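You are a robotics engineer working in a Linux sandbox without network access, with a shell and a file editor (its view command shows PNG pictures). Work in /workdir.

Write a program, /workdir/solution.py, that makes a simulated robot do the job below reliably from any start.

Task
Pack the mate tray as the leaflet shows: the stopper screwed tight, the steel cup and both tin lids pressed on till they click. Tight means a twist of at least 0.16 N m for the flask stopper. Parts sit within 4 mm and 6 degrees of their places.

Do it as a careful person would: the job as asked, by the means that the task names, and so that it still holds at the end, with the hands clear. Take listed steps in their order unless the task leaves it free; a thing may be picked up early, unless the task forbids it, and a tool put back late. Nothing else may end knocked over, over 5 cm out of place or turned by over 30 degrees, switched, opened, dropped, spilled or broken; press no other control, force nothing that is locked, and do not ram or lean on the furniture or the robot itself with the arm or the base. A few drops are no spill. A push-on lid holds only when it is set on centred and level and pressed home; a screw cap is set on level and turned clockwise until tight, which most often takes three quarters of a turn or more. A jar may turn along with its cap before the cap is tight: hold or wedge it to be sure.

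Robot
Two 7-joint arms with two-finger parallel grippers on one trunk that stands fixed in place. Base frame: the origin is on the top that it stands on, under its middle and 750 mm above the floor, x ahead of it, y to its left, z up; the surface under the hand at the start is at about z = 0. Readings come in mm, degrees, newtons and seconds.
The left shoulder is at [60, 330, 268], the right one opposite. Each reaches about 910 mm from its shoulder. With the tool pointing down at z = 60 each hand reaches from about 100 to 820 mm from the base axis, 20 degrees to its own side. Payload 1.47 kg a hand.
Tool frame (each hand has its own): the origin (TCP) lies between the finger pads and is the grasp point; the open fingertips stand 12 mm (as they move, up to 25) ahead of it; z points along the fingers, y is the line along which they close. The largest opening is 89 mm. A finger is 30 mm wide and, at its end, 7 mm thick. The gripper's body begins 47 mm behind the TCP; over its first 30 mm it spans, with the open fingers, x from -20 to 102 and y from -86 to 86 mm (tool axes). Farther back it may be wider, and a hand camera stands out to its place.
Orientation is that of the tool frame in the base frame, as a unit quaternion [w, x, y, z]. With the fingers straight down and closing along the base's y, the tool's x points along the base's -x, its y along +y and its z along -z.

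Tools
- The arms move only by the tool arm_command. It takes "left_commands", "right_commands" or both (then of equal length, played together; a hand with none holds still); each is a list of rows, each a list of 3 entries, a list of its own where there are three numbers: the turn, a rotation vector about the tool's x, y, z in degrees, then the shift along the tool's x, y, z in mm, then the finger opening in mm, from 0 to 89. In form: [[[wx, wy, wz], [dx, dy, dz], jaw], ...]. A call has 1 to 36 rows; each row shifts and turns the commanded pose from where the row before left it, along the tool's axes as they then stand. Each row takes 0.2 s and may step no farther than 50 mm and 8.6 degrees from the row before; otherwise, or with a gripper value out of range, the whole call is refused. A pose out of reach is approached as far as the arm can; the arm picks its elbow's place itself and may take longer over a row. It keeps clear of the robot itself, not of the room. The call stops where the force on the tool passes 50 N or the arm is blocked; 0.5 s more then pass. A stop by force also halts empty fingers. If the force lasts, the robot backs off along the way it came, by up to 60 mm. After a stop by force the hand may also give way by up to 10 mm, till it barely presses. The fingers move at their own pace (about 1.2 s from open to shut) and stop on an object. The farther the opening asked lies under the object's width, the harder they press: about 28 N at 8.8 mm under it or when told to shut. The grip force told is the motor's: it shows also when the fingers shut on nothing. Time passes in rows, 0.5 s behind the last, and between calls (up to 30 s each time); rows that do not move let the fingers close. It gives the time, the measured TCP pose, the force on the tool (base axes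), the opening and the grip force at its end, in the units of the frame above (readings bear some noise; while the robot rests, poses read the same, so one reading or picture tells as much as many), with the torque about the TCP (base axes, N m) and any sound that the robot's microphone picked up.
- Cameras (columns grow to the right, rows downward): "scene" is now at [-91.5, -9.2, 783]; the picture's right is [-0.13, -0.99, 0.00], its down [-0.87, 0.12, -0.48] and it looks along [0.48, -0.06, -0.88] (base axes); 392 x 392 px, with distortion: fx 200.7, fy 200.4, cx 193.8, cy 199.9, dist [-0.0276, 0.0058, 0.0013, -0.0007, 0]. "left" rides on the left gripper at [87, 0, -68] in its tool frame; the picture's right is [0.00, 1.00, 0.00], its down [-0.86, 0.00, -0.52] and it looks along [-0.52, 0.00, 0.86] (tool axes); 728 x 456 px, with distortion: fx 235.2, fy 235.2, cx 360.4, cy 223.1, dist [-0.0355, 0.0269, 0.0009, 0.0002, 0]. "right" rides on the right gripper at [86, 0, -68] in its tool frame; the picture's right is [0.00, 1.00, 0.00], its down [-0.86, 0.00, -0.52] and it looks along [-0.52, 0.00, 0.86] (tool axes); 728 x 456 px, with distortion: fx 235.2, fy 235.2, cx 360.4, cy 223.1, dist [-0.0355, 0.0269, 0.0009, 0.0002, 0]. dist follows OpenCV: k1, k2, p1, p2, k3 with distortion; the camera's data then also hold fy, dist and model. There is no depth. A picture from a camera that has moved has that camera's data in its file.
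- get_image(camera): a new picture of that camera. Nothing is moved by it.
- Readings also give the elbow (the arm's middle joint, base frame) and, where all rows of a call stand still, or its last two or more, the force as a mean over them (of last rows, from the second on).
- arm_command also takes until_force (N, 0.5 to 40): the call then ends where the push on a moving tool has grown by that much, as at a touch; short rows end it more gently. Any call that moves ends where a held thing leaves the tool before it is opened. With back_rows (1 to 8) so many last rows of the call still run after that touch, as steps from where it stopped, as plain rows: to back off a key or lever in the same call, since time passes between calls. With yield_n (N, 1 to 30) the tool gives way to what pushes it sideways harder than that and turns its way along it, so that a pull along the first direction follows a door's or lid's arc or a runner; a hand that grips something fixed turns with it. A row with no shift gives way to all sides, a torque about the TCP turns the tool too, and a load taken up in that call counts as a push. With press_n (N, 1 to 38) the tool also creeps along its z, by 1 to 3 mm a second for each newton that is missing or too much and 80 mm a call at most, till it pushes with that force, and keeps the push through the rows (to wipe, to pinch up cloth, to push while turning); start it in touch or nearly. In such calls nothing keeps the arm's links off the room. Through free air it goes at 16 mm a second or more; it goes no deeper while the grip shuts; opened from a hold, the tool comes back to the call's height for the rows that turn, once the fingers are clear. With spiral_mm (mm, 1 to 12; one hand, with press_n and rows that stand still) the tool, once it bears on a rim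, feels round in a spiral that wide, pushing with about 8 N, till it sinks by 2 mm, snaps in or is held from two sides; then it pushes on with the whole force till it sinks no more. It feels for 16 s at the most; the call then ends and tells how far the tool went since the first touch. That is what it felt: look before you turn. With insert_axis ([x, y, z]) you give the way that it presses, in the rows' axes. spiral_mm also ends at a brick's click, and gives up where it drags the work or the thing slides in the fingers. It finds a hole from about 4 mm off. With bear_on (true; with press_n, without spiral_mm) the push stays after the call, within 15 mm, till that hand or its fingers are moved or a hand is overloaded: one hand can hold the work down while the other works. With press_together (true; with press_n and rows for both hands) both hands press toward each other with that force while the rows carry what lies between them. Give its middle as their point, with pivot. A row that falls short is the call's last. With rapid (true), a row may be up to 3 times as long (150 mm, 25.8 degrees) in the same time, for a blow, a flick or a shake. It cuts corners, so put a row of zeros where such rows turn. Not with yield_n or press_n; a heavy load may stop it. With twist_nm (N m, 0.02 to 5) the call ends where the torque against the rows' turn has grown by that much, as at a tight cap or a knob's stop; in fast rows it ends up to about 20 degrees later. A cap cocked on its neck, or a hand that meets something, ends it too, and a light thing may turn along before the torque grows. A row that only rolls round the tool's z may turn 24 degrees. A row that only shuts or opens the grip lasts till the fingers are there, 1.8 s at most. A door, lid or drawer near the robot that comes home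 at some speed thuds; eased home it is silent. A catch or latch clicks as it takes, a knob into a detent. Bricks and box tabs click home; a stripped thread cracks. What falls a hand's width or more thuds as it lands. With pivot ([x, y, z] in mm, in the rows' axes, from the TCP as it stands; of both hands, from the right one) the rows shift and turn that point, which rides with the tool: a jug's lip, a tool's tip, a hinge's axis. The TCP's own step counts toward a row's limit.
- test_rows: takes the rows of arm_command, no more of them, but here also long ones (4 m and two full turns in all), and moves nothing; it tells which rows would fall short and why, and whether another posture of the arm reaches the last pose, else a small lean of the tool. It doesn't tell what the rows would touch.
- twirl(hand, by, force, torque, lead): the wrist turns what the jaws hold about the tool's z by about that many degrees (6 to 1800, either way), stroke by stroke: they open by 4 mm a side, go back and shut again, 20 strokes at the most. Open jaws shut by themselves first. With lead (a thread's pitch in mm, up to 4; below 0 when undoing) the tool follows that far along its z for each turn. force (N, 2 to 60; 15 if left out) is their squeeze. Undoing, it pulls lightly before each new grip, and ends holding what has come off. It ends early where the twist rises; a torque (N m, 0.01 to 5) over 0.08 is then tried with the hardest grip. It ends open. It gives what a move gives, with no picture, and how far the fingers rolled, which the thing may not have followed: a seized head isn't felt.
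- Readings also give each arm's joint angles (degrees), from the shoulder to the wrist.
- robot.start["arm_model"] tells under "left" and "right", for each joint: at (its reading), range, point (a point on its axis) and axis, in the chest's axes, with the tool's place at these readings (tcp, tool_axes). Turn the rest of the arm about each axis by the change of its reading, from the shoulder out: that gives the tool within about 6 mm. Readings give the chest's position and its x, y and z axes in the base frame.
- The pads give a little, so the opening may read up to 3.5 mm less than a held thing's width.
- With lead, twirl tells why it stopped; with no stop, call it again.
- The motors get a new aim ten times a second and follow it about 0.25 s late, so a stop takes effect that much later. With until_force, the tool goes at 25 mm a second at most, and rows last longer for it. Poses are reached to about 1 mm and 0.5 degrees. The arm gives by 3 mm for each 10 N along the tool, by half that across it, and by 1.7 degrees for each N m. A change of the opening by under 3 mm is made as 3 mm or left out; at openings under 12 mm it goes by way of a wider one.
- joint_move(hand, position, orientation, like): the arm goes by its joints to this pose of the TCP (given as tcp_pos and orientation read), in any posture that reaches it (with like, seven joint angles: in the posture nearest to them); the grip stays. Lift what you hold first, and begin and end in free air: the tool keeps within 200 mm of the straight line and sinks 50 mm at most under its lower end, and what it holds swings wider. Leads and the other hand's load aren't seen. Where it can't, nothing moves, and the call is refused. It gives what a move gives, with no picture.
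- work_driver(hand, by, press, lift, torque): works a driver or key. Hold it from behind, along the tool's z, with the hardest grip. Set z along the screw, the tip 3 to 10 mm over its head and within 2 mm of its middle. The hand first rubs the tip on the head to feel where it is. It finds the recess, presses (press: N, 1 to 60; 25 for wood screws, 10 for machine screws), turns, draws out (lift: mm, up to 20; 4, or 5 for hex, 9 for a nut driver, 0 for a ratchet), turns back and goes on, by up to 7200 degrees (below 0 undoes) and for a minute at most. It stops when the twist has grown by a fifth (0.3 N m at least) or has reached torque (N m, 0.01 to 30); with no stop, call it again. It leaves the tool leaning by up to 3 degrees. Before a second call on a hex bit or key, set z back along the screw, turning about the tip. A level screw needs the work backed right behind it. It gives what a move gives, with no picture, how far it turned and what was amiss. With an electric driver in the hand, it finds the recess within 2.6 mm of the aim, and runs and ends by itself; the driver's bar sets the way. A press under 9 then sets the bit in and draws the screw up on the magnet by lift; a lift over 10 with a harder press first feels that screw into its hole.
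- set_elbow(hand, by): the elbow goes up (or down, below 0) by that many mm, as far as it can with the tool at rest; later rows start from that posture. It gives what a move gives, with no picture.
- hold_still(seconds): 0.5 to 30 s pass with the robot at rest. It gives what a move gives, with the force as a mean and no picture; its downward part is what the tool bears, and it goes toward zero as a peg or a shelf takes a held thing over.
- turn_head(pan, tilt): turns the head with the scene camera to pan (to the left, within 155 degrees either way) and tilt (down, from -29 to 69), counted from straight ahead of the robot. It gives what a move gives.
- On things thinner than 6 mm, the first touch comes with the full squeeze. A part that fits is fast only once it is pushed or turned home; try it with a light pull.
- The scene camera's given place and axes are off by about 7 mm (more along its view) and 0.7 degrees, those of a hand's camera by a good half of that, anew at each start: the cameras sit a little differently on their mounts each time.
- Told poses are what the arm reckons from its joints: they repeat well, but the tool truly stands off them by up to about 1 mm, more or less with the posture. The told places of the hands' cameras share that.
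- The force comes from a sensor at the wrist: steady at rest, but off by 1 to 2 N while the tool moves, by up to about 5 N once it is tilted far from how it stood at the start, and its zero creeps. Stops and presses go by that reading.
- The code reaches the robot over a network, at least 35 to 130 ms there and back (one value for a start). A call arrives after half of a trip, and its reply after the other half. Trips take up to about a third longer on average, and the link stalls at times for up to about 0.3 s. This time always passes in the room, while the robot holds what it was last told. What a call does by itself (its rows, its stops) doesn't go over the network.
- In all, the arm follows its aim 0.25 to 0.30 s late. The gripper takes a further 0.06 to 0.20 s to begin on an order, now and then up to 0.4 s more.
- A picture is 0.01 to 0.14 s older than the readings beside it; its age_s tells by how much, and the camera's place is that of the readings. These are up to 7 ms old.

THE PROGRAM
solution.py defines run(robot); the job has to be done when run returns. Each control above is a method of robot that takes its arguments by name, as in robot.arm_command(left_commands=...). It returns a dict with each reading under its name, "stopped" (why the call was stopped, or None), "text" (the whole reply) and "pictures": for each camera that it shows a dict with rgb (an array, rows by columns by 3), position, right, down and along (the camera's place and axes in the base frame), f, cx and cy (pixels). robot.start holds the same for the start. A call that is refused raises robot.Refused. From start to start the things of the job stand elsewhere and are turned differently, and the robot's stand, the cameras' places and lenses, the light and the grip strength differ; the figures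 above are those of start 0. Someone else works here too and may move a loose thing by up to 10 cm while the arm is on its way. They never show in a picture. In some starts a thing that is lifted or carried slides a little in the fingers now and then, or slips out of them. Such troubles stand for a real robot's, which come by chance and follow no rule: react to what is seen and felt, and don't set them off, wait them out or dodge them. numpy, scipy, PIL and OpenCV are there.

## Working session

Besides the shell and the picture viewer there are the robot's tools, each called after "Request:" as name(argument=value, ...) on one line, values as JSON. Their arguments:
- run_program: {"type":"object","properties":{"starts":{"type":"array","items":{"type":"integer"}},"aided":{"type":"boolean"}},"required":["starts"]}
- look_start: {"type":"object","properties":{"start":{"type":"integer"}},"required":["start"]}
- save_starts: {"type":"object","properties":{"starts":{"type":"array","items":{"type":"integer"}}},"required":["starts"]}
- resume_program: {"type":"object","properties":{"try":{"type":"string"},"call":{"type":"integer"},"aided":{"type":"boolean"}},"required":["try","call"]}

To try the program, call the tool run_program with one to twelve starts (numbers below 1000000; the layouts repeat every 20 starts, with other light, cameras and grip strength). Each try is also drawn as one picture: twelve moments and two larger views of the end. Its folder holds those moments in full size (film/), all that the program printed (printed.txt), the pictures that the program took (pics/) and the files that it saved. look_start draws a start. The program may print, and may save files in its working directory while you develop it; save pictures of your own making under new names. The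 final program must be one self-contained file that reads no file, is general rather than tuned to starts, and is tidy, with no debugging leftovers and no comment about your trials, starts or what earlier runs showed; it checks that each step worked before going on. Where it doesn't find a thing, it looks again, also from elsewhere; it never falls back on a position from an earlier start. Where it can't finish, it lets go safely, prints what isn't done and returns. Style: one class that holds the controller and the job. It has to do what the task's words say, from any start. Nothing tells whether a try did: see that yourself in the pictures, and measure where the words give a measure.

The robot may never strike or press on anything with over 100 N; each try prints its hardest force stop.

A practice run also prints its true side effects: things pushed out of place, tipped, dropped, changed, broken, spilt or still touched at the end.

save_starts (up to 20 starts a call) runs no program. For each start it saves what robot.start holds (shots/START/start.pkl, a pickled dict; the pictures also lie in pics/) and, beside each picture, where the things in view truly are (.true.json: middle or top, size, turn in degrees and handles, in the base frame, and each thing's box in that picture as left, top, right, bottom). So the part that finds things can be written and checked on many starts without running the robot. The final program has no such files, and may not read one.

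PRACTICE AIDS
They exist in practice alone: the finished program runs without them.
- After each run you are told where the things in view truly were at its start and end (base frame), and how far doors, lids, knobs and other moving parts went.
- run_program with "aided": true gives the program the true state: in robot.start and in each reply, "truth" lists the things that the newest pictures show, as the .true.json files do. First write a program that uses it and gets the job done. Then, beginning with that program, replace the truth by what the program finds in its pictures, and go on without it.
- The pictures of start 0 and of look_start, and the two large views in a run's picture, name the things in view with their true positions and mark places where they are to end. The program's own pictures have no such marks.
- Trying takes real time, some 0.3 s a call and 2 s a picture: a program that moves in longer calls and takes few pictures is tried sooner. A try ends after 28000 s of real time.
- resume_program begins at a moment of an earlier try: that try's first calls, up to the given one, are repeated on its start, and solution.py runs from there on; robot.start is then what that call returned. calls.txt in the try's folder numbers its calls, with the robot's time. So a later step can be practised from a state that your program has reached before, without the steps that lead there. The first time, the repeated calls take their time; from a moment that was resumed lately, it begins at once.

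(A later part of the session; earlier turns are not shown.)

View /workdir/runs/014_start0/film.png

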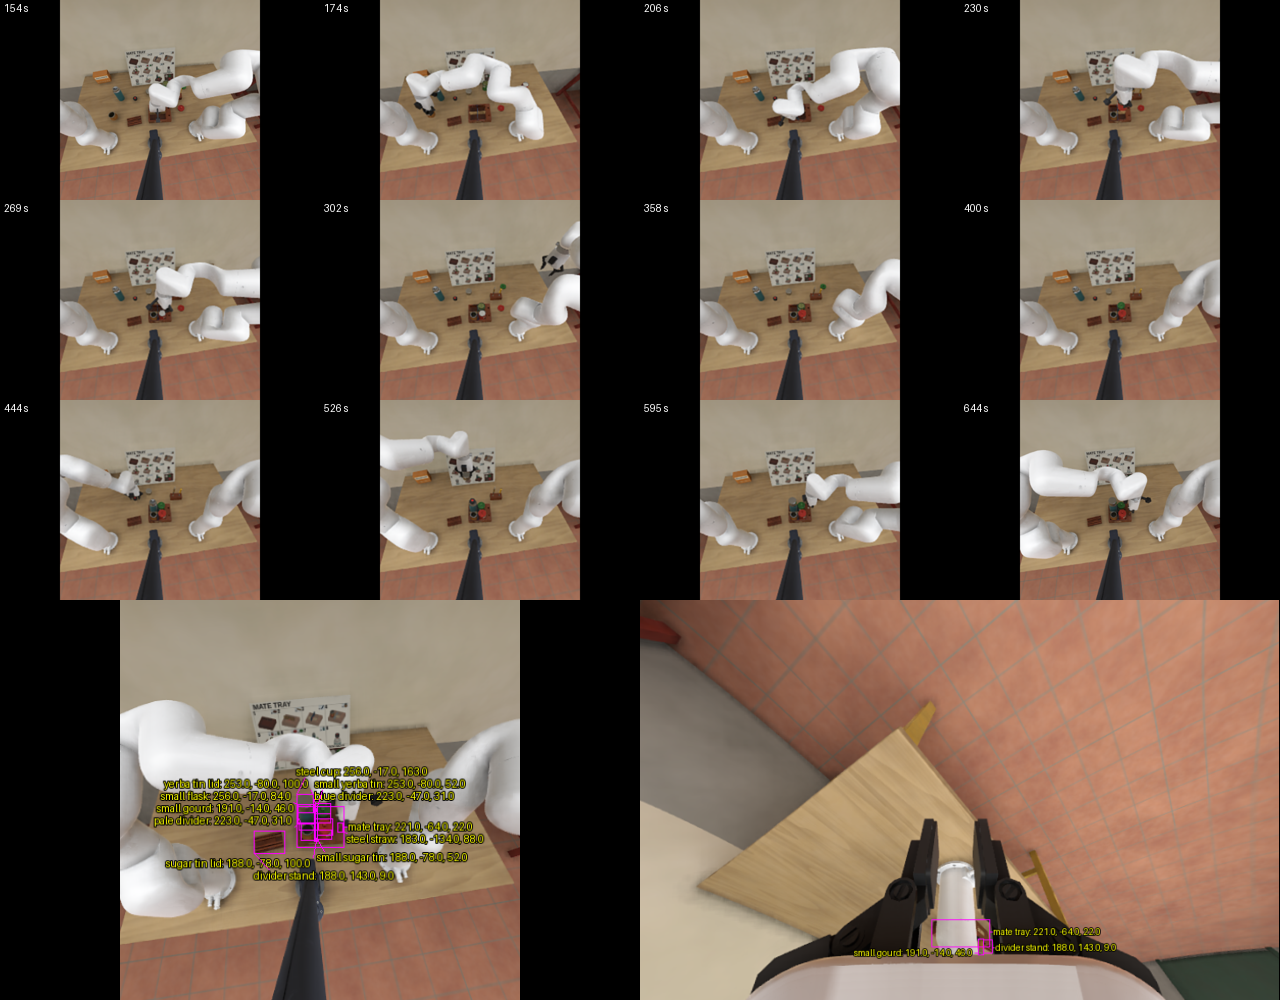

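```bash
cd /workdir; ls; ls src tools dev runs; wc -l src/*; cat src/1_geometry.py src/2_things.py
```

```text
dev
pics
runs
shots
solution.py
src
start0
tools
v
dev:
aided.py
common.py
fine.py
oracle.py
survey0.py

runs:
002_start1
003_start0
004_start0
005_start9
006_start0
007_start6
007_start9
008_start0
009_start0
010_start0
011_start0
012_start0
013_start0
014_start0
mount0.pkl

src:
1_geometry.py
2_things.py
3_arms.py
4_seeing.py
6_robot.py
7_job.py

tools:
__pycache__
ba.py
base.py
build.py
cam.py
colstat.py
dev.py
dev2.py
dims.py
dims2.py
lg.sh
meas.py
mont.py
show.py
t_fit.py
t_plan.py
truth.py
  156 src/1_geometry.py
  184 src/2_things.py
   94 src/3_arms.py
  139 src/4_seeing.py
  326 src/6_robot.py
   99 src/7_job.py
  998 total
"""Packs the mate tray as its leaflet shows.

The parts are found by their colours and measured by fitting their edges in the
hand cameras' pictures. Lengths are in mm and angles in degrees; a pose is a
4 x 4 matrix, and a part's origin lies in the middle of its foot.
"""
from functools import lru_cache
from types import SimpleNamespace as Record

import cv2
import numpy as np
from scipy.optimize import least_squares
from scipy.spatial.transform import Rotation


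# ---------------------------------------------------------------- geometry

def pose(x=0.0, y=0.0, z=0.0, rx=0.0, ry=0.0, rz=0.0):
    """The pose with this shift and this rotation vector."""
    matrix = np.eye(4)
    matrix[:3, :3] = cv2.Rodrigues(np.radians([rx, ry, rz], dtype=float))[0]
    matrix[:3, 3] = x, y, z
    return matrix


def apply(matrix, points):
    return np.asarray(points, float) @ matrix[:3, :3].T + matrix[:3, 3]


def inverse(matrix):
    return np.linalg.inv(matrix)


def turn_of(matrix):
    return Rotation.from_matrix(matrix[:3, :3]).as_rotvec(degrees=True)


def yaw_of(matrix):
    return np.degrees(np.arctan2(matrix[1, 0], matrix[0, 0]))


def lean_of(matrix):
    return np.degrees(np.arccos(np.clip(matrix[2, 2], -1, 1)))


def wrap(angle, period=360.0):
    return (angle + period / 2) % period - period / 2


def gap_between(first, second):
    """The level distance between two poses."""
    return np.linalg.norm(first[:2, 3] - second[:2, 3])


def box(x0, x1, y0, y1, z0, z1):
    """A solid is: whether it is round, its middle, and its half sizes."""
    return [0, (x0 + x1) / 2, (y0 + y1) / 2, (z0 + z1) / 2,
            abs(x1 - x0) / 2, abs(y1 - y0) / 2, abs(z1 - z0) / 2]


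def drum(radius, z0, z1):
    return [1, 0, 0, (z0 + z1) / 2, radius, radius, (z1 - z0) / 2]


def distance_to(solids, points):
    """The signed distance from each point to the nearest of the solids."""
    offset = np.abs(points[:, None] - solids[:, 1:4])
    over = offset - solids[:, 4:7]
    is_round = solids[:, 0] > 0
    over[:, is_round, 0] = (np.hypot(offset[:, is_round, 0], offset[:, is_round, 1])
                            - solids[is_round, 4])
    over[:, is_round, 1] = -1e3
    outside = np.linalg.norm(np.maximum(over, 0), axis=2)
    return (outside + np.minimum(over.max(axis=2), 0)).min(axis=1)


def hidden_by(solids, eye, points, grow):
    """Which sight lines from the eye to the points pass through the solids."""
    start = eye - solids[:, 1:4]
    half = solids[:, 4:7] + grow
    ray = (points - eye + 1e-9)[:, None]
    first, second = (-half - start) / ray, (half - start) / ray
    enter, leave = np.minimum(first, second).max(2), np.maximum(first, second).min(2)
    square = (ray[..., :2] ** 2).sum(2)
    nearest = -(start[:, :2] * ray[..., :2]).sum(2) / square
    chord = nearest ** 2 - ((start[:, :2] ** 2).sum(1) - half[:, 0] ** 2) / square
    chord = np.where(solids[:, 0] > 0, np.sqrt(np.maximum(chord, 0)), np.inf)
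    enter, leave = np.maximum(enter, nearest - chord), np.minimum(leave, nearest + chord)
    return ((enter < leave) & (enter < 1) & (leave > 0)).any(1)


def skin_of(solids, pitch):
    """Points all over the solids' surfaces."""
    points = []
    for is_round, *numbers in solids:
        middle, half = np.array(numbers[:3]), np.array(numbers[3:])
        axes = [np.linspace(-1, 1, int(np.ceil(2 * h / pitch)) + 1) for h in half]
        unit = np.stack(np.meshgrid(*axes), -1).reshape(-1, 3)
        unit = unit[np.abs(unit).max(1) > 0.999]
        if is_round:
            radius = np.maximum(np.hypot(unit[:, 0], unit[:, 1]), 1e-9)
            unit[:, :2] *= (np.abs(unit[:, :2]).max(1) / radius)[:, None]
        points.append(middle + unit * half)
    return np.vstack(points)


def line(start, end, pitch=3.0):
    """An edge is a list of points, each with the edge's direction there."""
    start, end = np.array(start, float), np.array(end, float)
    length = np.linalg.norm(end - start)
    count = max(int(length / pitch), 1)
    points = start + np.outer((np.arange(count) + 0.5) / count, end - start)
    return np.c_[points, np.tile((end - start) / length, (count, 1))]


def loop(*corners):
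    return np.vstack([line(a, b) for a, b in zip(corners, corners[1:] + corners[:1])])


def frame(x0, x1, y0, y1, z):
    return loop((x0, y0, z), (x1, y0, z), (x1, y1, z), (x0, y1, z))


def ring(radius, z, x=0.0, y=0.0):
    angle = np.linspace(0, 2 * np.pi, max(int(2.2 * radius), 20), endpoint=False)
    cos, sin, zero = np.cos(angle), np.sin(angle), 0 * angle
    return np.c_[x + radius * cos, y + radius * sin, z + zero, -sin, cos, zero]


def flank_edges(flank, eye):
    """The two outlines of a cone's flank (r0, z0, r1, z1), as seen from the eye."""
    r0, z0, r1, z1 = flank
    lean = (r0 + (r1 - r0) / (z1 - z0) * (eye[2] - z0)) / max(np.hypot(eye[0], eye[1]), 1e-6)
    if abs(lean) > 0.97:
        return []
    angles = np.arctan2(eye[1], eye[0]) + np.arccos(lean) * np.array([-1, 1])
    return [line((r0 * np.cos(a), r0 * np.sin(a), z0), (r1 * np.cos(a), r1 * np.sin(a), z1))
            for a in angles]


def project(lens, camera, points):
    """The pixels at which a camera at this pose shows the points."""
    local = (points - camera[:3, 3]) @ camera[:3, :3]
    depth = np.maximum(local[..., 2], 1e-3)
    x, y = np.clip(local[..., 0] / depth, -9, 9), np.clip(local[..., 1] / depth, -9, 9)
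    fx, fy, cx, cy, k1, k2, p1, p2, k3 = lens
    square = x * x + y * y
    gain = 1 + square * (k1 + square * (k2 + square * k3))
    return np.stack([fx * (x * gain + 2 * p1 * x * y + p2 * (square + 2 * x * x)) + cx,
                     fy * (y * gain + p1 * (square + 2 * y * y) + 2 * p2 * x * y) + cy], -1)


def sample(image, pixels):
    """The image's values at a two-dimensional array of pixels; zero outside of it."""
    return cv2.remap(image, np.clip(pixels, -9, 9999).astype(np.float32), None, cv2.INTER_LINEAR)


# ---------------------------------------------------------------- the things

def shape(solids, edges=(), flanks=(), spots=(), repeat=0, pitch=12.0, **more):
    """A thing's model.

    solids: what it takes up; edges, flanks: what a picture shows of it;
    spots: (colour, points on its surface); repeat: the turn after which it
    looks the same, 0 for a round thing.
    """
    solids = np.array(solids, float)
    return Record(solids=solids, skin=skin_of(solids, pitch), edges=list(edges), flanks=flanks,
                  spots=[(colour, np.vstack(points)[:, :3]) for colour, *points in spots],
                  low=(solids[:, 1:4] - solids[:, 4:]).min(0), high=(solids[:, 1:4] + solids[:, 4:]).max(0),
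                  repeat=repeat, **more)


def dots(radius, z, count=8, x=0.0):
    angle = np.linspace(0, 2 * np.pi, count, endpoint=False)
    return np.c_[x + radius * np.cos(angle), radius * np.sin(angle), z + 0 * angle]


def grid(xs, ys, z):
    return np.array([(x, y, z) for x in xs for y in ys], float)


def tray_shape():
    return shape(
        [box(-88, 88, -72, 72, 0, 8), box(-88, -78, -72, 72, 0, 44), box(46, 88, -72, 72, 0, 44),
         box(-88, 88, -72, -62, 0, 44), box(-88, 88, 62, 72, 0, 44)],
        [frame(-87.9, 87.9, -71.9, 71.9, 44), frame(-78, 46, -62, 62, 44),
         ring(6.7, 44, 73, 32), ring(6.7, 44, 73, -32)],
        spots=[("cherry", grid((-83, 83), (-67, -45, -15, 15, 45, 67), 44)),
               ("cherry", grid((-60, -35, 5, 30, 60), (-67, 67), 44))], repeat=360)


def divider_shape(colour, grip_x):
    faces = [loop((-66, y, 2), (-66, y, 41), (-61, y, 46), (61, y, 46), (66, y, 41), (66, y, 2),
                  (64, y, 0), (-64, y, 0)) for y in (-2, 2)]
    ends = [line((x, -2, z), (x, 2, z), 1.0) for x, z in ((-66, 41), (66, 41), (-66, 2), (66, 2))]
    along = (-56, -40, -24, -10, 10, 24, 40, 56)
    return shape([box(-66, 66, -2, 2, 0, 41), box(-61, 61, -2, 2, 0, 46)], faces + ends,
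                 spots=[(colour, grid(along, (0,), 46), grid(along, (-2, 2), 34))], repeat=180,
                 width=4, grip=(grip_x, 53), jaw=22)


def tin_shape(colour, filling):
    return shape([drum(28.5, 0, 78), drum(25.5, 78, 87)],
                 [ring(25.5, 86.7), ring(23.5, 88.4), ring(28.7, 77.8), ring(28.5, 1)],
                 [(28.5, 2, 28.5, 77)],
                 [(colour, dots(28.5, 12), dots(28.5, 34)), (filling, dots(10, 87, 6))],
                 width=57, grip=(0, 80), jaw=80)


def lid_shape(colour):
    return shape([drum(28.4, 0, 12), drum(8, 12, 26)],
                 [ring(28.4, 11.6), ring(8, 25.2), ring(28.5, 0.6)],
                 spots=[(colour, dots(24, 12, 12), dots(4, 27, 3))],
                 width=16, grip=(0, 40), jaw=40)


def leaflet_shape():
    across = (-195, -100, 0, 100, 195)
    return shape([box(-210, 210, -96 + 0.577 * z, 96, 0, z + 22) for z in range(0, 265, 22)],
                 spots=[("paper", grid(across, (-93,), 6)),
                        ("paper", grid((-203, 203), (-70,), 45), grid((-203, 203), (-38,), 100),
                         grid((-203, 203), (-3,), 160))], repeat=360)


def parked_arm_shape(side):
    return shape([box(-50, 50, 0, 110 * side, 215, 430), box(-65, 60, -50, 50, 300, 650),
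                  box(-40, 110, -100, 100, 490, 650), box(100, 560, -90, 90, 320, 700)], repeat=360, pitch=30)


SHAPES = {
    "tray": tray_shape(),
    "pale divider": divider_shape("pale", 0),
    "blue divider": divider_shape("blue", -23),
    "gourd": shape([drum(22, 0, 10), drum(26, 10, 54), drum(29, 22, 42), drum(24, 54, 75)],
                   [ring(24.2, 73.2), ring(20, 75), ring(24.1, 63)],
                   [(24.5, 10, 28.5, 26), (28.8, 28, 28.3, 42), (28, 44, 24.5, 61)],
                   [("orange", dots(29, 32), dots(26.5, 52)), ("black", dots(13, 76))],
                   width=48, grip=(0, 81), jaw=76),
    "sugar tin": tin_shape("red", "sugar"),
    "yerba tin": tin_shape("green", "leaf"),
    "sugar lid": lid_shape("red"),
    "yerba lid": lid_shape("green"),
    "flask": shape([drum(29, 0, 129), drum(24, 129, 152)],
                   [ring(24.1, 151.6), ring(15.4, 150.2), ring(29.1, 128), ring(29.1, 1.7)],
                   [(29, 3, 29, 127)],
                   [("teal", dots(29, 20), dots(29, 60), dots(29, 105))],
                   width=58, grip=(0, 132), jaw=82),
    "stopper": shape([drum(14.3, 0, 12), drum(18.6, 12, 27.5)],
                     [ring(18.6, 26.6), ring(8.1, 28.4), ring(14.3, 0.5), ring(18.6, 12.5)],
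                     spots=[("black", dots(14, 28)), ("red", dots(3.5, 28, 4))],
                     width=38, grip=(0, 38), jaw=62),
    "cup": shape([drum(27.2, 0, 34)], [ring(26.4, 35)], [(27.3, 1, 27.3, 33)],
                 [("steel", dots(22, 35, 12), dots(9, 35, 4))], width=55, grip=(0, 36), jaw=80),
    "brush": shape([drum(6, 0, 41), drum(1.5, 41, 72), drum(6.2, 72, 128)],
                   [ring(5.8, 127), ring(6, 73), ring(5.7, 40), ring(5.5, 2)],
                   [(6.2, 73, 6.2, 126), (5.8, 2, 5.8, 40)],
                   [("yellow", dots(6.2, 84, 6), dots(6.2, 102, 6), dots(6.2, 120, 6))],
                   width=13, grip=(0, 112), jaw=36),
    "straw": shape([drum(5.8, 0, 41), drum(3.5, 41, 140), drum(6, 98, 117), box(-4, 4, -8, 3, 140, 159)],
                   [ring(5.8, 116.5), ring(5.8, 98.5), ring(5.5, 40), ring(5.5, 1)],
                   [(5.8, 99, 5.8, 116), (3.5, 42, 3.5, 97), (3.5, 118, 3.5, 138), (5.8, 1, 5.8, 40)],
                   [("brass", dots(6, 102, 6), dots(6, 112, 6))], width=12, grip=(0, 120), jaw=36),
    "block": shape([box(-50, 50, -25, 25, 0, 40)], [frame(-50, 50, -25, 25, 40)],
                   spots=[("cherry", grid((-45, -10, 10, 45), (-20, 20), 40), grid((0,), (0,), 40)),
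                          ("yellow", dots(1, 84, 1, 27), dots(1, 102, 1, 27), dots(1, 120, 1, 27))],
                   repeat=360),
    "stand": shape([box(-55, 55, -34, 34, 0, 6)]
                   + [box(-55, 55, y - 3, y + 3, 0, 17) for y in (-25.5, -14.5, 14.5, 25.5)],
                   spots=[("cherry", grid((-45, -22, 0, 22, 45), (-14, 0, 14), 17))], repeat=360),
    "leaflet": leaflet_shape(),
    "carton": shape([box(-65, 65, -30, 30, 0, 105)], [frame(-65, 65, -30, 30, 105)],
                    spots=[("carton", grid((-58, -20, 20, 58), (-23, 23), 105),
                            grid((-58, 0, 58), (-30, 30), 20))], repeat=180),
    "mast": shape([drum(52, 0, 60), box(-70, 25, -25, 25, 0, 130), box(-110, 5, -20, 20, 0, 600)],
                  repeat=360),
    "left base": shape([drum(64, 0, 12), drum(50, 0, 330), box(-85, 0, -22, 22, 0, 60)], repeat=360),
    "left arm": parked_arm_shape(-1),
    "right arm": parked_arm_shape(1),
    "wall": shape([box(-900, 900, 0, 20, 0, 600)], repeat=360, pitch=300),
}
SHAPES["right base"] = SHAPES["left base"]

# The leaflet's steps: each part, what takes it, its place there, and how deep it goes in.
STEPS = {
    "pale divider": ("tray", pose(-16, 0, 8), 36),
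    "blue divider": ("tray", pose(-16, 0, 8, rz=90), 46),
    "gourd": ("tray", pose(-48, -32, 8), 46),
    "sugar tin": ("tray", pose(16, -32, 8), 46),
    "yerba tin": ("tray", pose(16, 32, 8), 46),
    "sugar lid": ("sugar tin", pose(z=78), 10),
    "yerba lid": ("yerba tin", pose(z=78), 10),
    "flask": ("tray", pose(-48, 32, 8), 46),
    "stopper": ("flask", pose(z=140), 12),
    "cup": ("flask", pose(z=138), 30),
    "brush": ("tray", pose(73, 32, 8), 36),
    "straw": ("tray", pose(73, -32, 8), 36),
}


def finger_reach(opening):
    """How far the fingertips stand ahead of the TCP."""
    return np.interp(opening, (0, 16, 38, 57, 70, 80, 89), (25, 25.3, 24, 21.5, 18.5, 15.3, 12))


@lru_cache(maxsize=None)
def gripper_shape(opening):
    """Fingers, links, body and camera in the tool's frame; the camera comes last."""
    tip, half = finger_reach(opening), opening / 2
    elbow_y, elbow_z = np.interp(opening, (0, 57, 89), (52, 77, 87)), np.interp(opening, (0, 57, 89), (-36, -52, -68))
    solids = []
    for side in (-1, 1):
        solids += [box(-15.5, 15.5, side * half, side * (half + 7), tip - 42, tip),
                   box(-9, 9, side * half, side * (half + 14), tip - 42, tip - 8),
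                   box(-15, 15, side * half, side * (half + 19), tip - 58, tip - 38),
                   box(-8, 8, side * half, side * (half + elbow_y + 19) / 2, tip - 60, (tip - 38 + elbow_z) / 2 + 3),
                   box(-8, 8, side * half, side * elbow_y, elbow_z - 20, elbow_z + 6)]
    return shape(solids + [box(-22, 22, -54, 54, -80, -47), box(-38, 38, -54, 54, -200, -80),
                           box(-60, -30, -22, 22, -122, -76), box(30, 104, -23, 23, -125, -60)], repeat=360)


def room_around(model, place, things, most=30.0):
    """The least distance from a shape to the things; below zero where they overlap."""
    skin = apply(place, model.skin)
    for name, thing in things.items():
        other, local = SHAPES[name], apply(inverse(thing), skin)
        if np.maximum(local.min(0) - other.high, other.low - local.max(0)).max() < most:
            most = min(most, distance_to(other.solids, local).min(),
                       distance_to(model.solids, apply(inverse(place) @ thing, other.skin)).min())
    return most


def grips_of(name, tilt):
    """The tool's poses for holding a part from above, in the part's frame."""
    model = SHAPES[name]
    tip, (x, z) = finger_reach(model.width), model.grip
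    return [pose(x * side, 0, z - tip + abs(tilt) / 10, rz=yaw) @ pose(ry=tilt) @ DOWN
            @ pose(np.clip(tilt / 3, -9, 9), 0, -tip)
            for yaw in range(0, 360, 180 if "divider" in name else 15) for side in ((1, -1) if x else (1,))]
```

```bash
cd /workdir; cat src/3_arms.py src/4_seeing.py
```

```text
# ---------------------------------------------------------------- the arms

DOWN = pose(ry=180)
OTHER = {"left": "right", "right": "left"}


def pose_from(position, axes):
    matrix = pose(*position)
    left, _, right = np.linalg.svd(np.transpose(axes))
    matrix[:3, :3] = left @ right
    return matrix


def arm_of(start, hand):
    model = start["arm_model"][hand]
    chest = pose_from(start["chest position"], start["chest axes"])
    axes = np.array(model["axis"])
    return Record(chest=chest, tool=pose_from(model["tcp"], model["tool_axes"]),
                  points=np.array(model["point"]), axes=axes / np.linalg.norm(axes, axis=1)[:, None],
                  at=np.array(model["at"]), base=apply(chest, model["point"][0]) * (1, 1, 0),
                  side=1 if hand == "right" else -1)


def posture(arm, angles):
    """The tool's pose, and the joints' points and axes, at these joint angles."""
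    carried, points, axes = arm.chest, [], []
    for point, axis, change in zip(arm.points, arm.axes, angles - arm.at):
        points.append(apply(carried, point))
        axes.append(carried[:3, :3] @ axis)
        turn = pose(0, 0, 0, *(axis * change))
        turn[:3, 3] = point - turn[:3, :3] @ point
        carried = carried @ turn
    return carried @ arm.tool, np.array(points), np.array(axes)


def bearing_of(arm, target):
    """The direction from the arm's base to a pose."""
    x, y, _ = target[:3, 3] - arm.base
    return np.degrees(np.arctan2(y, x))


def around(arm, bearing, radius, height, turn=180.0):
    """A downward tool pose around the arm's base; a turn of 180 has the camera outward."""
    return pose(*arm.base, rz=bearing) @ pose(radius, 0, height, rz=turn) @ DOWN


def angles_for(arm, target):
    """The joint angles that reach a pose with the elbow up, or None."""
    bearing, free = bearing_of(arm, target), [0, 1, 3, 4, 5, 6]
    yaw = np.degrees(np.arctan2(-target[0, 1], target[1, 1]))
    angles = np.array([arm.side * bearing, 0, 0, 110, 0, 70, arm.side * (bearing - yaw) - 165])
    for _ in range(25):
        tool, points, axes = posture(arm, angles)
        error = np.r_[target[:3, 3] - tool[:3, 3], 200 * np.radians(turn_of(target @ inverse(tool)))]
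        if np.linalg.norm(error) < 0.2:
            angles[6] = wrap(angles[6])
            low, high = (-165, -105, -1, 42, -100, -80, -168), (165, 105, 1, 178, 100, 168, 168)
            return angles if np.all((angles > low) & (angles < high)) else None
        slope = np.vstack([np.cross(axes, tool[:3, 3] - points).T, 200 * axes.T])[:, free]
        step = np.degrees(np.linalg.solve(slope.T @ slope + 20 * np.eye(6), slope.T @ error))
        angles[free] += step * min(1, 25 / np.abs(step).max())
    return None


def links_of(arm, angles):
    """Points along the middle of the upper arm, the forearm and the wrist."""
    points = posture(arm, angles)[1]
    return np.vstack([np.linspace(points[a], points[b], 6) for a, b in ((1, 3), (3, 4), (4, 6))])


def rows_between(start, goal, jaw, step, turn_step=8.0):
    """The rows that carry the tool straight from one pose to another."""
    turn, shift = turn_of(inverse(start) @ goal), goal[:3, 3] - start[:3, 3]
    count = int(np.ceil(max(np.linalg.norm(shift) / step, np.linalg.norm(turn) / turn_step, 1)))
    return [[(turn / count).tolist(),
             ((start @ pose(0, 0, 0, *(turn * index / count)))[:3, :3].T @ shift / count).tolist(), jaw]
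            for index in range(count)]


def raised(matrix, by):
    return pose(z=by) @ matrix


def at_height(matrix, height):
    return raised(matrix, height - matrix[2, 3])


def upright(matrix, pivot):
    """The pose, tipped about the pivot till its z points up."""
    axis = np.cross(matrix[:3, 2], (0, 0, 1))
    turn = axis / max(np.linalg.norm(axis), 1e-9) * lean_of(matrix)
    return pose(*pivot, *turn) @ pose(*-pivot) @ matrix


# ---------------------------------------------------------------- measuring by edges

def view_of(picture, hand, screens):
    """A picture with its camera; screens are the (shape, pose) of the robot's parts in front of it."""
    told = pose_from(picture["position"], [picture["right"], picture["down"], picture["along"]])
    image = cv2.GaussianBlur(picture["rgb"].astype(np.float32), (0, 0), 0.7)
    across, down = (cv2.Sobel(image, -1, *order) / 8 for order in ((1, 0), (0, 1)))
    slopes = np.dstack([(across * across).sum(2), (across * down).sum(2), (down * down).sum(2)])
    return Record(hand=hand, told=told, camera=told, image=image, slopes=slopes, screens=screens,
                  lens=(picture["f"], picture["fy"], picture["cx"], picture["cy"], *picture["dist"]))


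def in_picture(view, pixels):
    height, width = view.image.shape[:2]
    return ((pixels > 5) & (pixels < (width - 6, 0.88 * height))).all(-1)


def in_sight(view, points, places, own=None):
    """Which points the picture shows, with neither the robot nor a thing in front of them."""
    eye = view.camera[:3, 3]
    seen = in_picture(view, project(view.lens, view.camera, points))
    screens = [(solids, place, 2.0) for solids, place in view.screens]
    screens += [(SHAPES[name].solids, place, -0.8 if name == own else 1.5) for name, place in places.items()]
    for solids, place, grow in screens:
        if seen.any():
            back = inverse(place)
            seen[seen] = ~hidden_by(solids, apply(back, eye), apply(back, points[seen]), grow)
    return seen


def edges_seen(view, name, places):
    """A thing's edges that a picture shows, in the base frame."""
    model, place = SHAPES[name], places[name]
    eye = apply(inverse(place), view.camera[:3, 3])
    edges = np.vstack(model.edges + [edge for flank in model.flanks for edge in flank_edges(flank, eye)])
    edges = np.c_[apply(place, edges[:, :3]), edges[:, 3:] @ place[:3, :3].T]
    return edges[in_sight(view, edges[:, :3], places, name)]


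def trace(view, points, directions):
    """The pixels of edge points, and the edge's direction in the picture."""
    pixels = project(view.lens, view.camera, points)
    along = project(view.lens, view.camera, points + 0.5 * directions) - pixels
    return pixels, along / (np.linalg.norm(along, axis=-1, keepdims=True) + 1e-9)


def best_shift(views, name, places, pivot, spans, pitches):
    """The pose near the given one at which a thing's edges best cover those in the pictures."""
    steps = [np.arange(-(span // pitch), span // pitch + 1) * pitch for span, pitch in zip(spans, pitches)]
    shifts = np.stack(np.meshgrid(*steps), -1).reshape(-1, 6)
    moves = pivot @ np.array([pose(*shift) for shift in shifts]) @ inverse(pivot)
    scores = -1e-3 * np.linalg.norm(shifts, axis=1)
    for view in views:
        edges = edges_seen(view, name, places)
        if len(edges):
            edges = edges[::len(edges) // 150 + 1]
            turns = moves[:, :3, :3].transpose(0, 2, 1)
            pixels, along = trace(view, edges[:, :3] @ turns + moves[:, None, :3, 3], edges[:, 3:] @ turns)
            xx, xy, yy = np.moveaxis(sample(view.slopes, pixels), -1, 0)
            u, v = np.moveaxis(along, -1, 0)
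            lengthwise = np.maximum(xx * u * u + 2 * xy * u * v + yy * v * v, 0)
            crosswise = np.sqrt(np.maximum(xx + yy - lengthwise, 0))
            scores += np.maximum((crosswise - 2 * np.sqrt(lengthwise)) / (crosswise + 10), 0).sum(1)
    return moves[scores.argmax()] @ places[name]


def match_edges(view, edges, reach):
    """Where the picture has the edges: each point's offset in pixels, whether
    there is an edge, and how the offset changes as the point moves."""
    pixels, along = trace(view, edges[:, :3], edges[:, 3:])
    normal = along[:, ::-1] * (-1, 1)
    steps = np.arange(-reach - 0.5, reach + 0.51, 0.25)
    probes = pixels[:, None] + steps[:, None] * normal[:, None]
    strip = sum(sample(view.image, probes + side * along[:, None]) for side in (-1, 0, 1)) / 3
    contrast = np.linalg.norm(strip[:, 4:] - strip[:, :-4], axis=2)
    peak, top = contrast.argmax(1), contrast.max(1)
    near = np.abs(np.arange(contrast.shape[1]) - peak[:, None]) <= np.minimum(
        np.minimum(peak, contrast.shape[1] - 1 - peak), 4)[:, None]
    weights = np.maximum(contrast - 0.8 * top[:, None], 0) * near + 1e-9
    offsets = weights @ steps[2:-2] / weights.sum(1)
    found = (peak > 0) & (peak < contrast.shape[1] - 1) & (top > 5)
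    gains = np.stack([((project(view.lens, view.camera, edges[:, :3] + 0.1 * axis) - pixels) * normal).sum(1)
                      for axis in np.eye(3)], 1) / 0.1
    return offsets, found, gains


def leverage(pivot, points, gains):
    """How the offsets change with a shift and a turn about the pivot's axes."""
    local = gains @ pivot[:3, :3]
    return np.c_[local, np.radians(np.cross(apply(inverse(pivot), points), local))]


def fit_edges(views, places, loose, reaches=(2.5, 2, 1.5, 1.5), mounts=None):
    """Moves things in `places` till their edges lie on those in the pictures.

    loose gives for each of them a pivot and how far it may be off about the pivot's
    axes. With mounts, the cameras' seats on the hands are fitted too. Returns for each
    thing how many edge points are in sight and what share of them the pictures confirm.
    """
    keys = list(loose) + list(mounts or ())
    leeway = np.concatenate([loose[key][1] if key in loose else MOUNT_LEEWAY for key in keys]) + 1e-4
    columns = {key: slice(6 * index, 6 * index + 6) for index, key in enumerate(keys)}
    total = np.zeros(len(leeway))
    for reach in reaches:
        slopes, offsets, weights = [np.zeros((0, len(total)))], [np.zeros(0)], [np.zeros(0)]
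        counts = {name: np.zeros(2) for name in loose}
        for view in views:
            for name, (pivot, _) in loose.items():
                edges = edges_seen(view, name, places)
                if len(edges) < 6:
                    continue
                offset, found, gains = match_edges(view, edges, reach)
                counts[name] += len(edges), (found & (np.abs(offset) < 0.8)).sum()
                slope = np.zeros((len(edges), len(total)))
                slope[:, columns[name]] = leverage(pivot, edges[:, :3], gains)
                if view.hand in columns:
                    slope[:, columns[view.hand]] = -leverage(view.camera, edges[:, :3], gains)
                slopes.append(slope[found])
                offsets.append(offset[found])
                weights.append(np.full(found.sum(), 8 * min(1, 60 / len(edges))))
        slopes, offsets, weights = np.vstack(slopes), np.concatenate(offsets), np.concatenate(weights)
        step = np.zeros(len(total))
        for scale in (reach, reach / 2, reach / 4, reach / 4):
            weighted = slopes.T * (weights / (1 + ((offsets - slopes @ step) / scale) ** 2))
            step = np.linalg.solve(weighted @ slopes + np.diag(leeway ** -2.0),
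                                   weighted @ offsets - total / leeway ** 2)
        total += step
        for name, (pivot, _) in loose.items():
            places[name] = pivot @ pose(*step[columns[name]]) @ inverse(pivot) @ places[name]
        for hand in mounts or ():
            mounts[hand] = mounts[hand] @ pose(*step[columns[hand]])
            for view in views:
                view.camera = view.told @ mounts[view.hand]
    return {name: (seen, confirmed / max(seen, 1)) for name, (seen, confirmed) in counts.items()}


MOUNT_LEEWAY = (2.0, 2.0, 5.0, 0.6, 0.6, 0.6)
```

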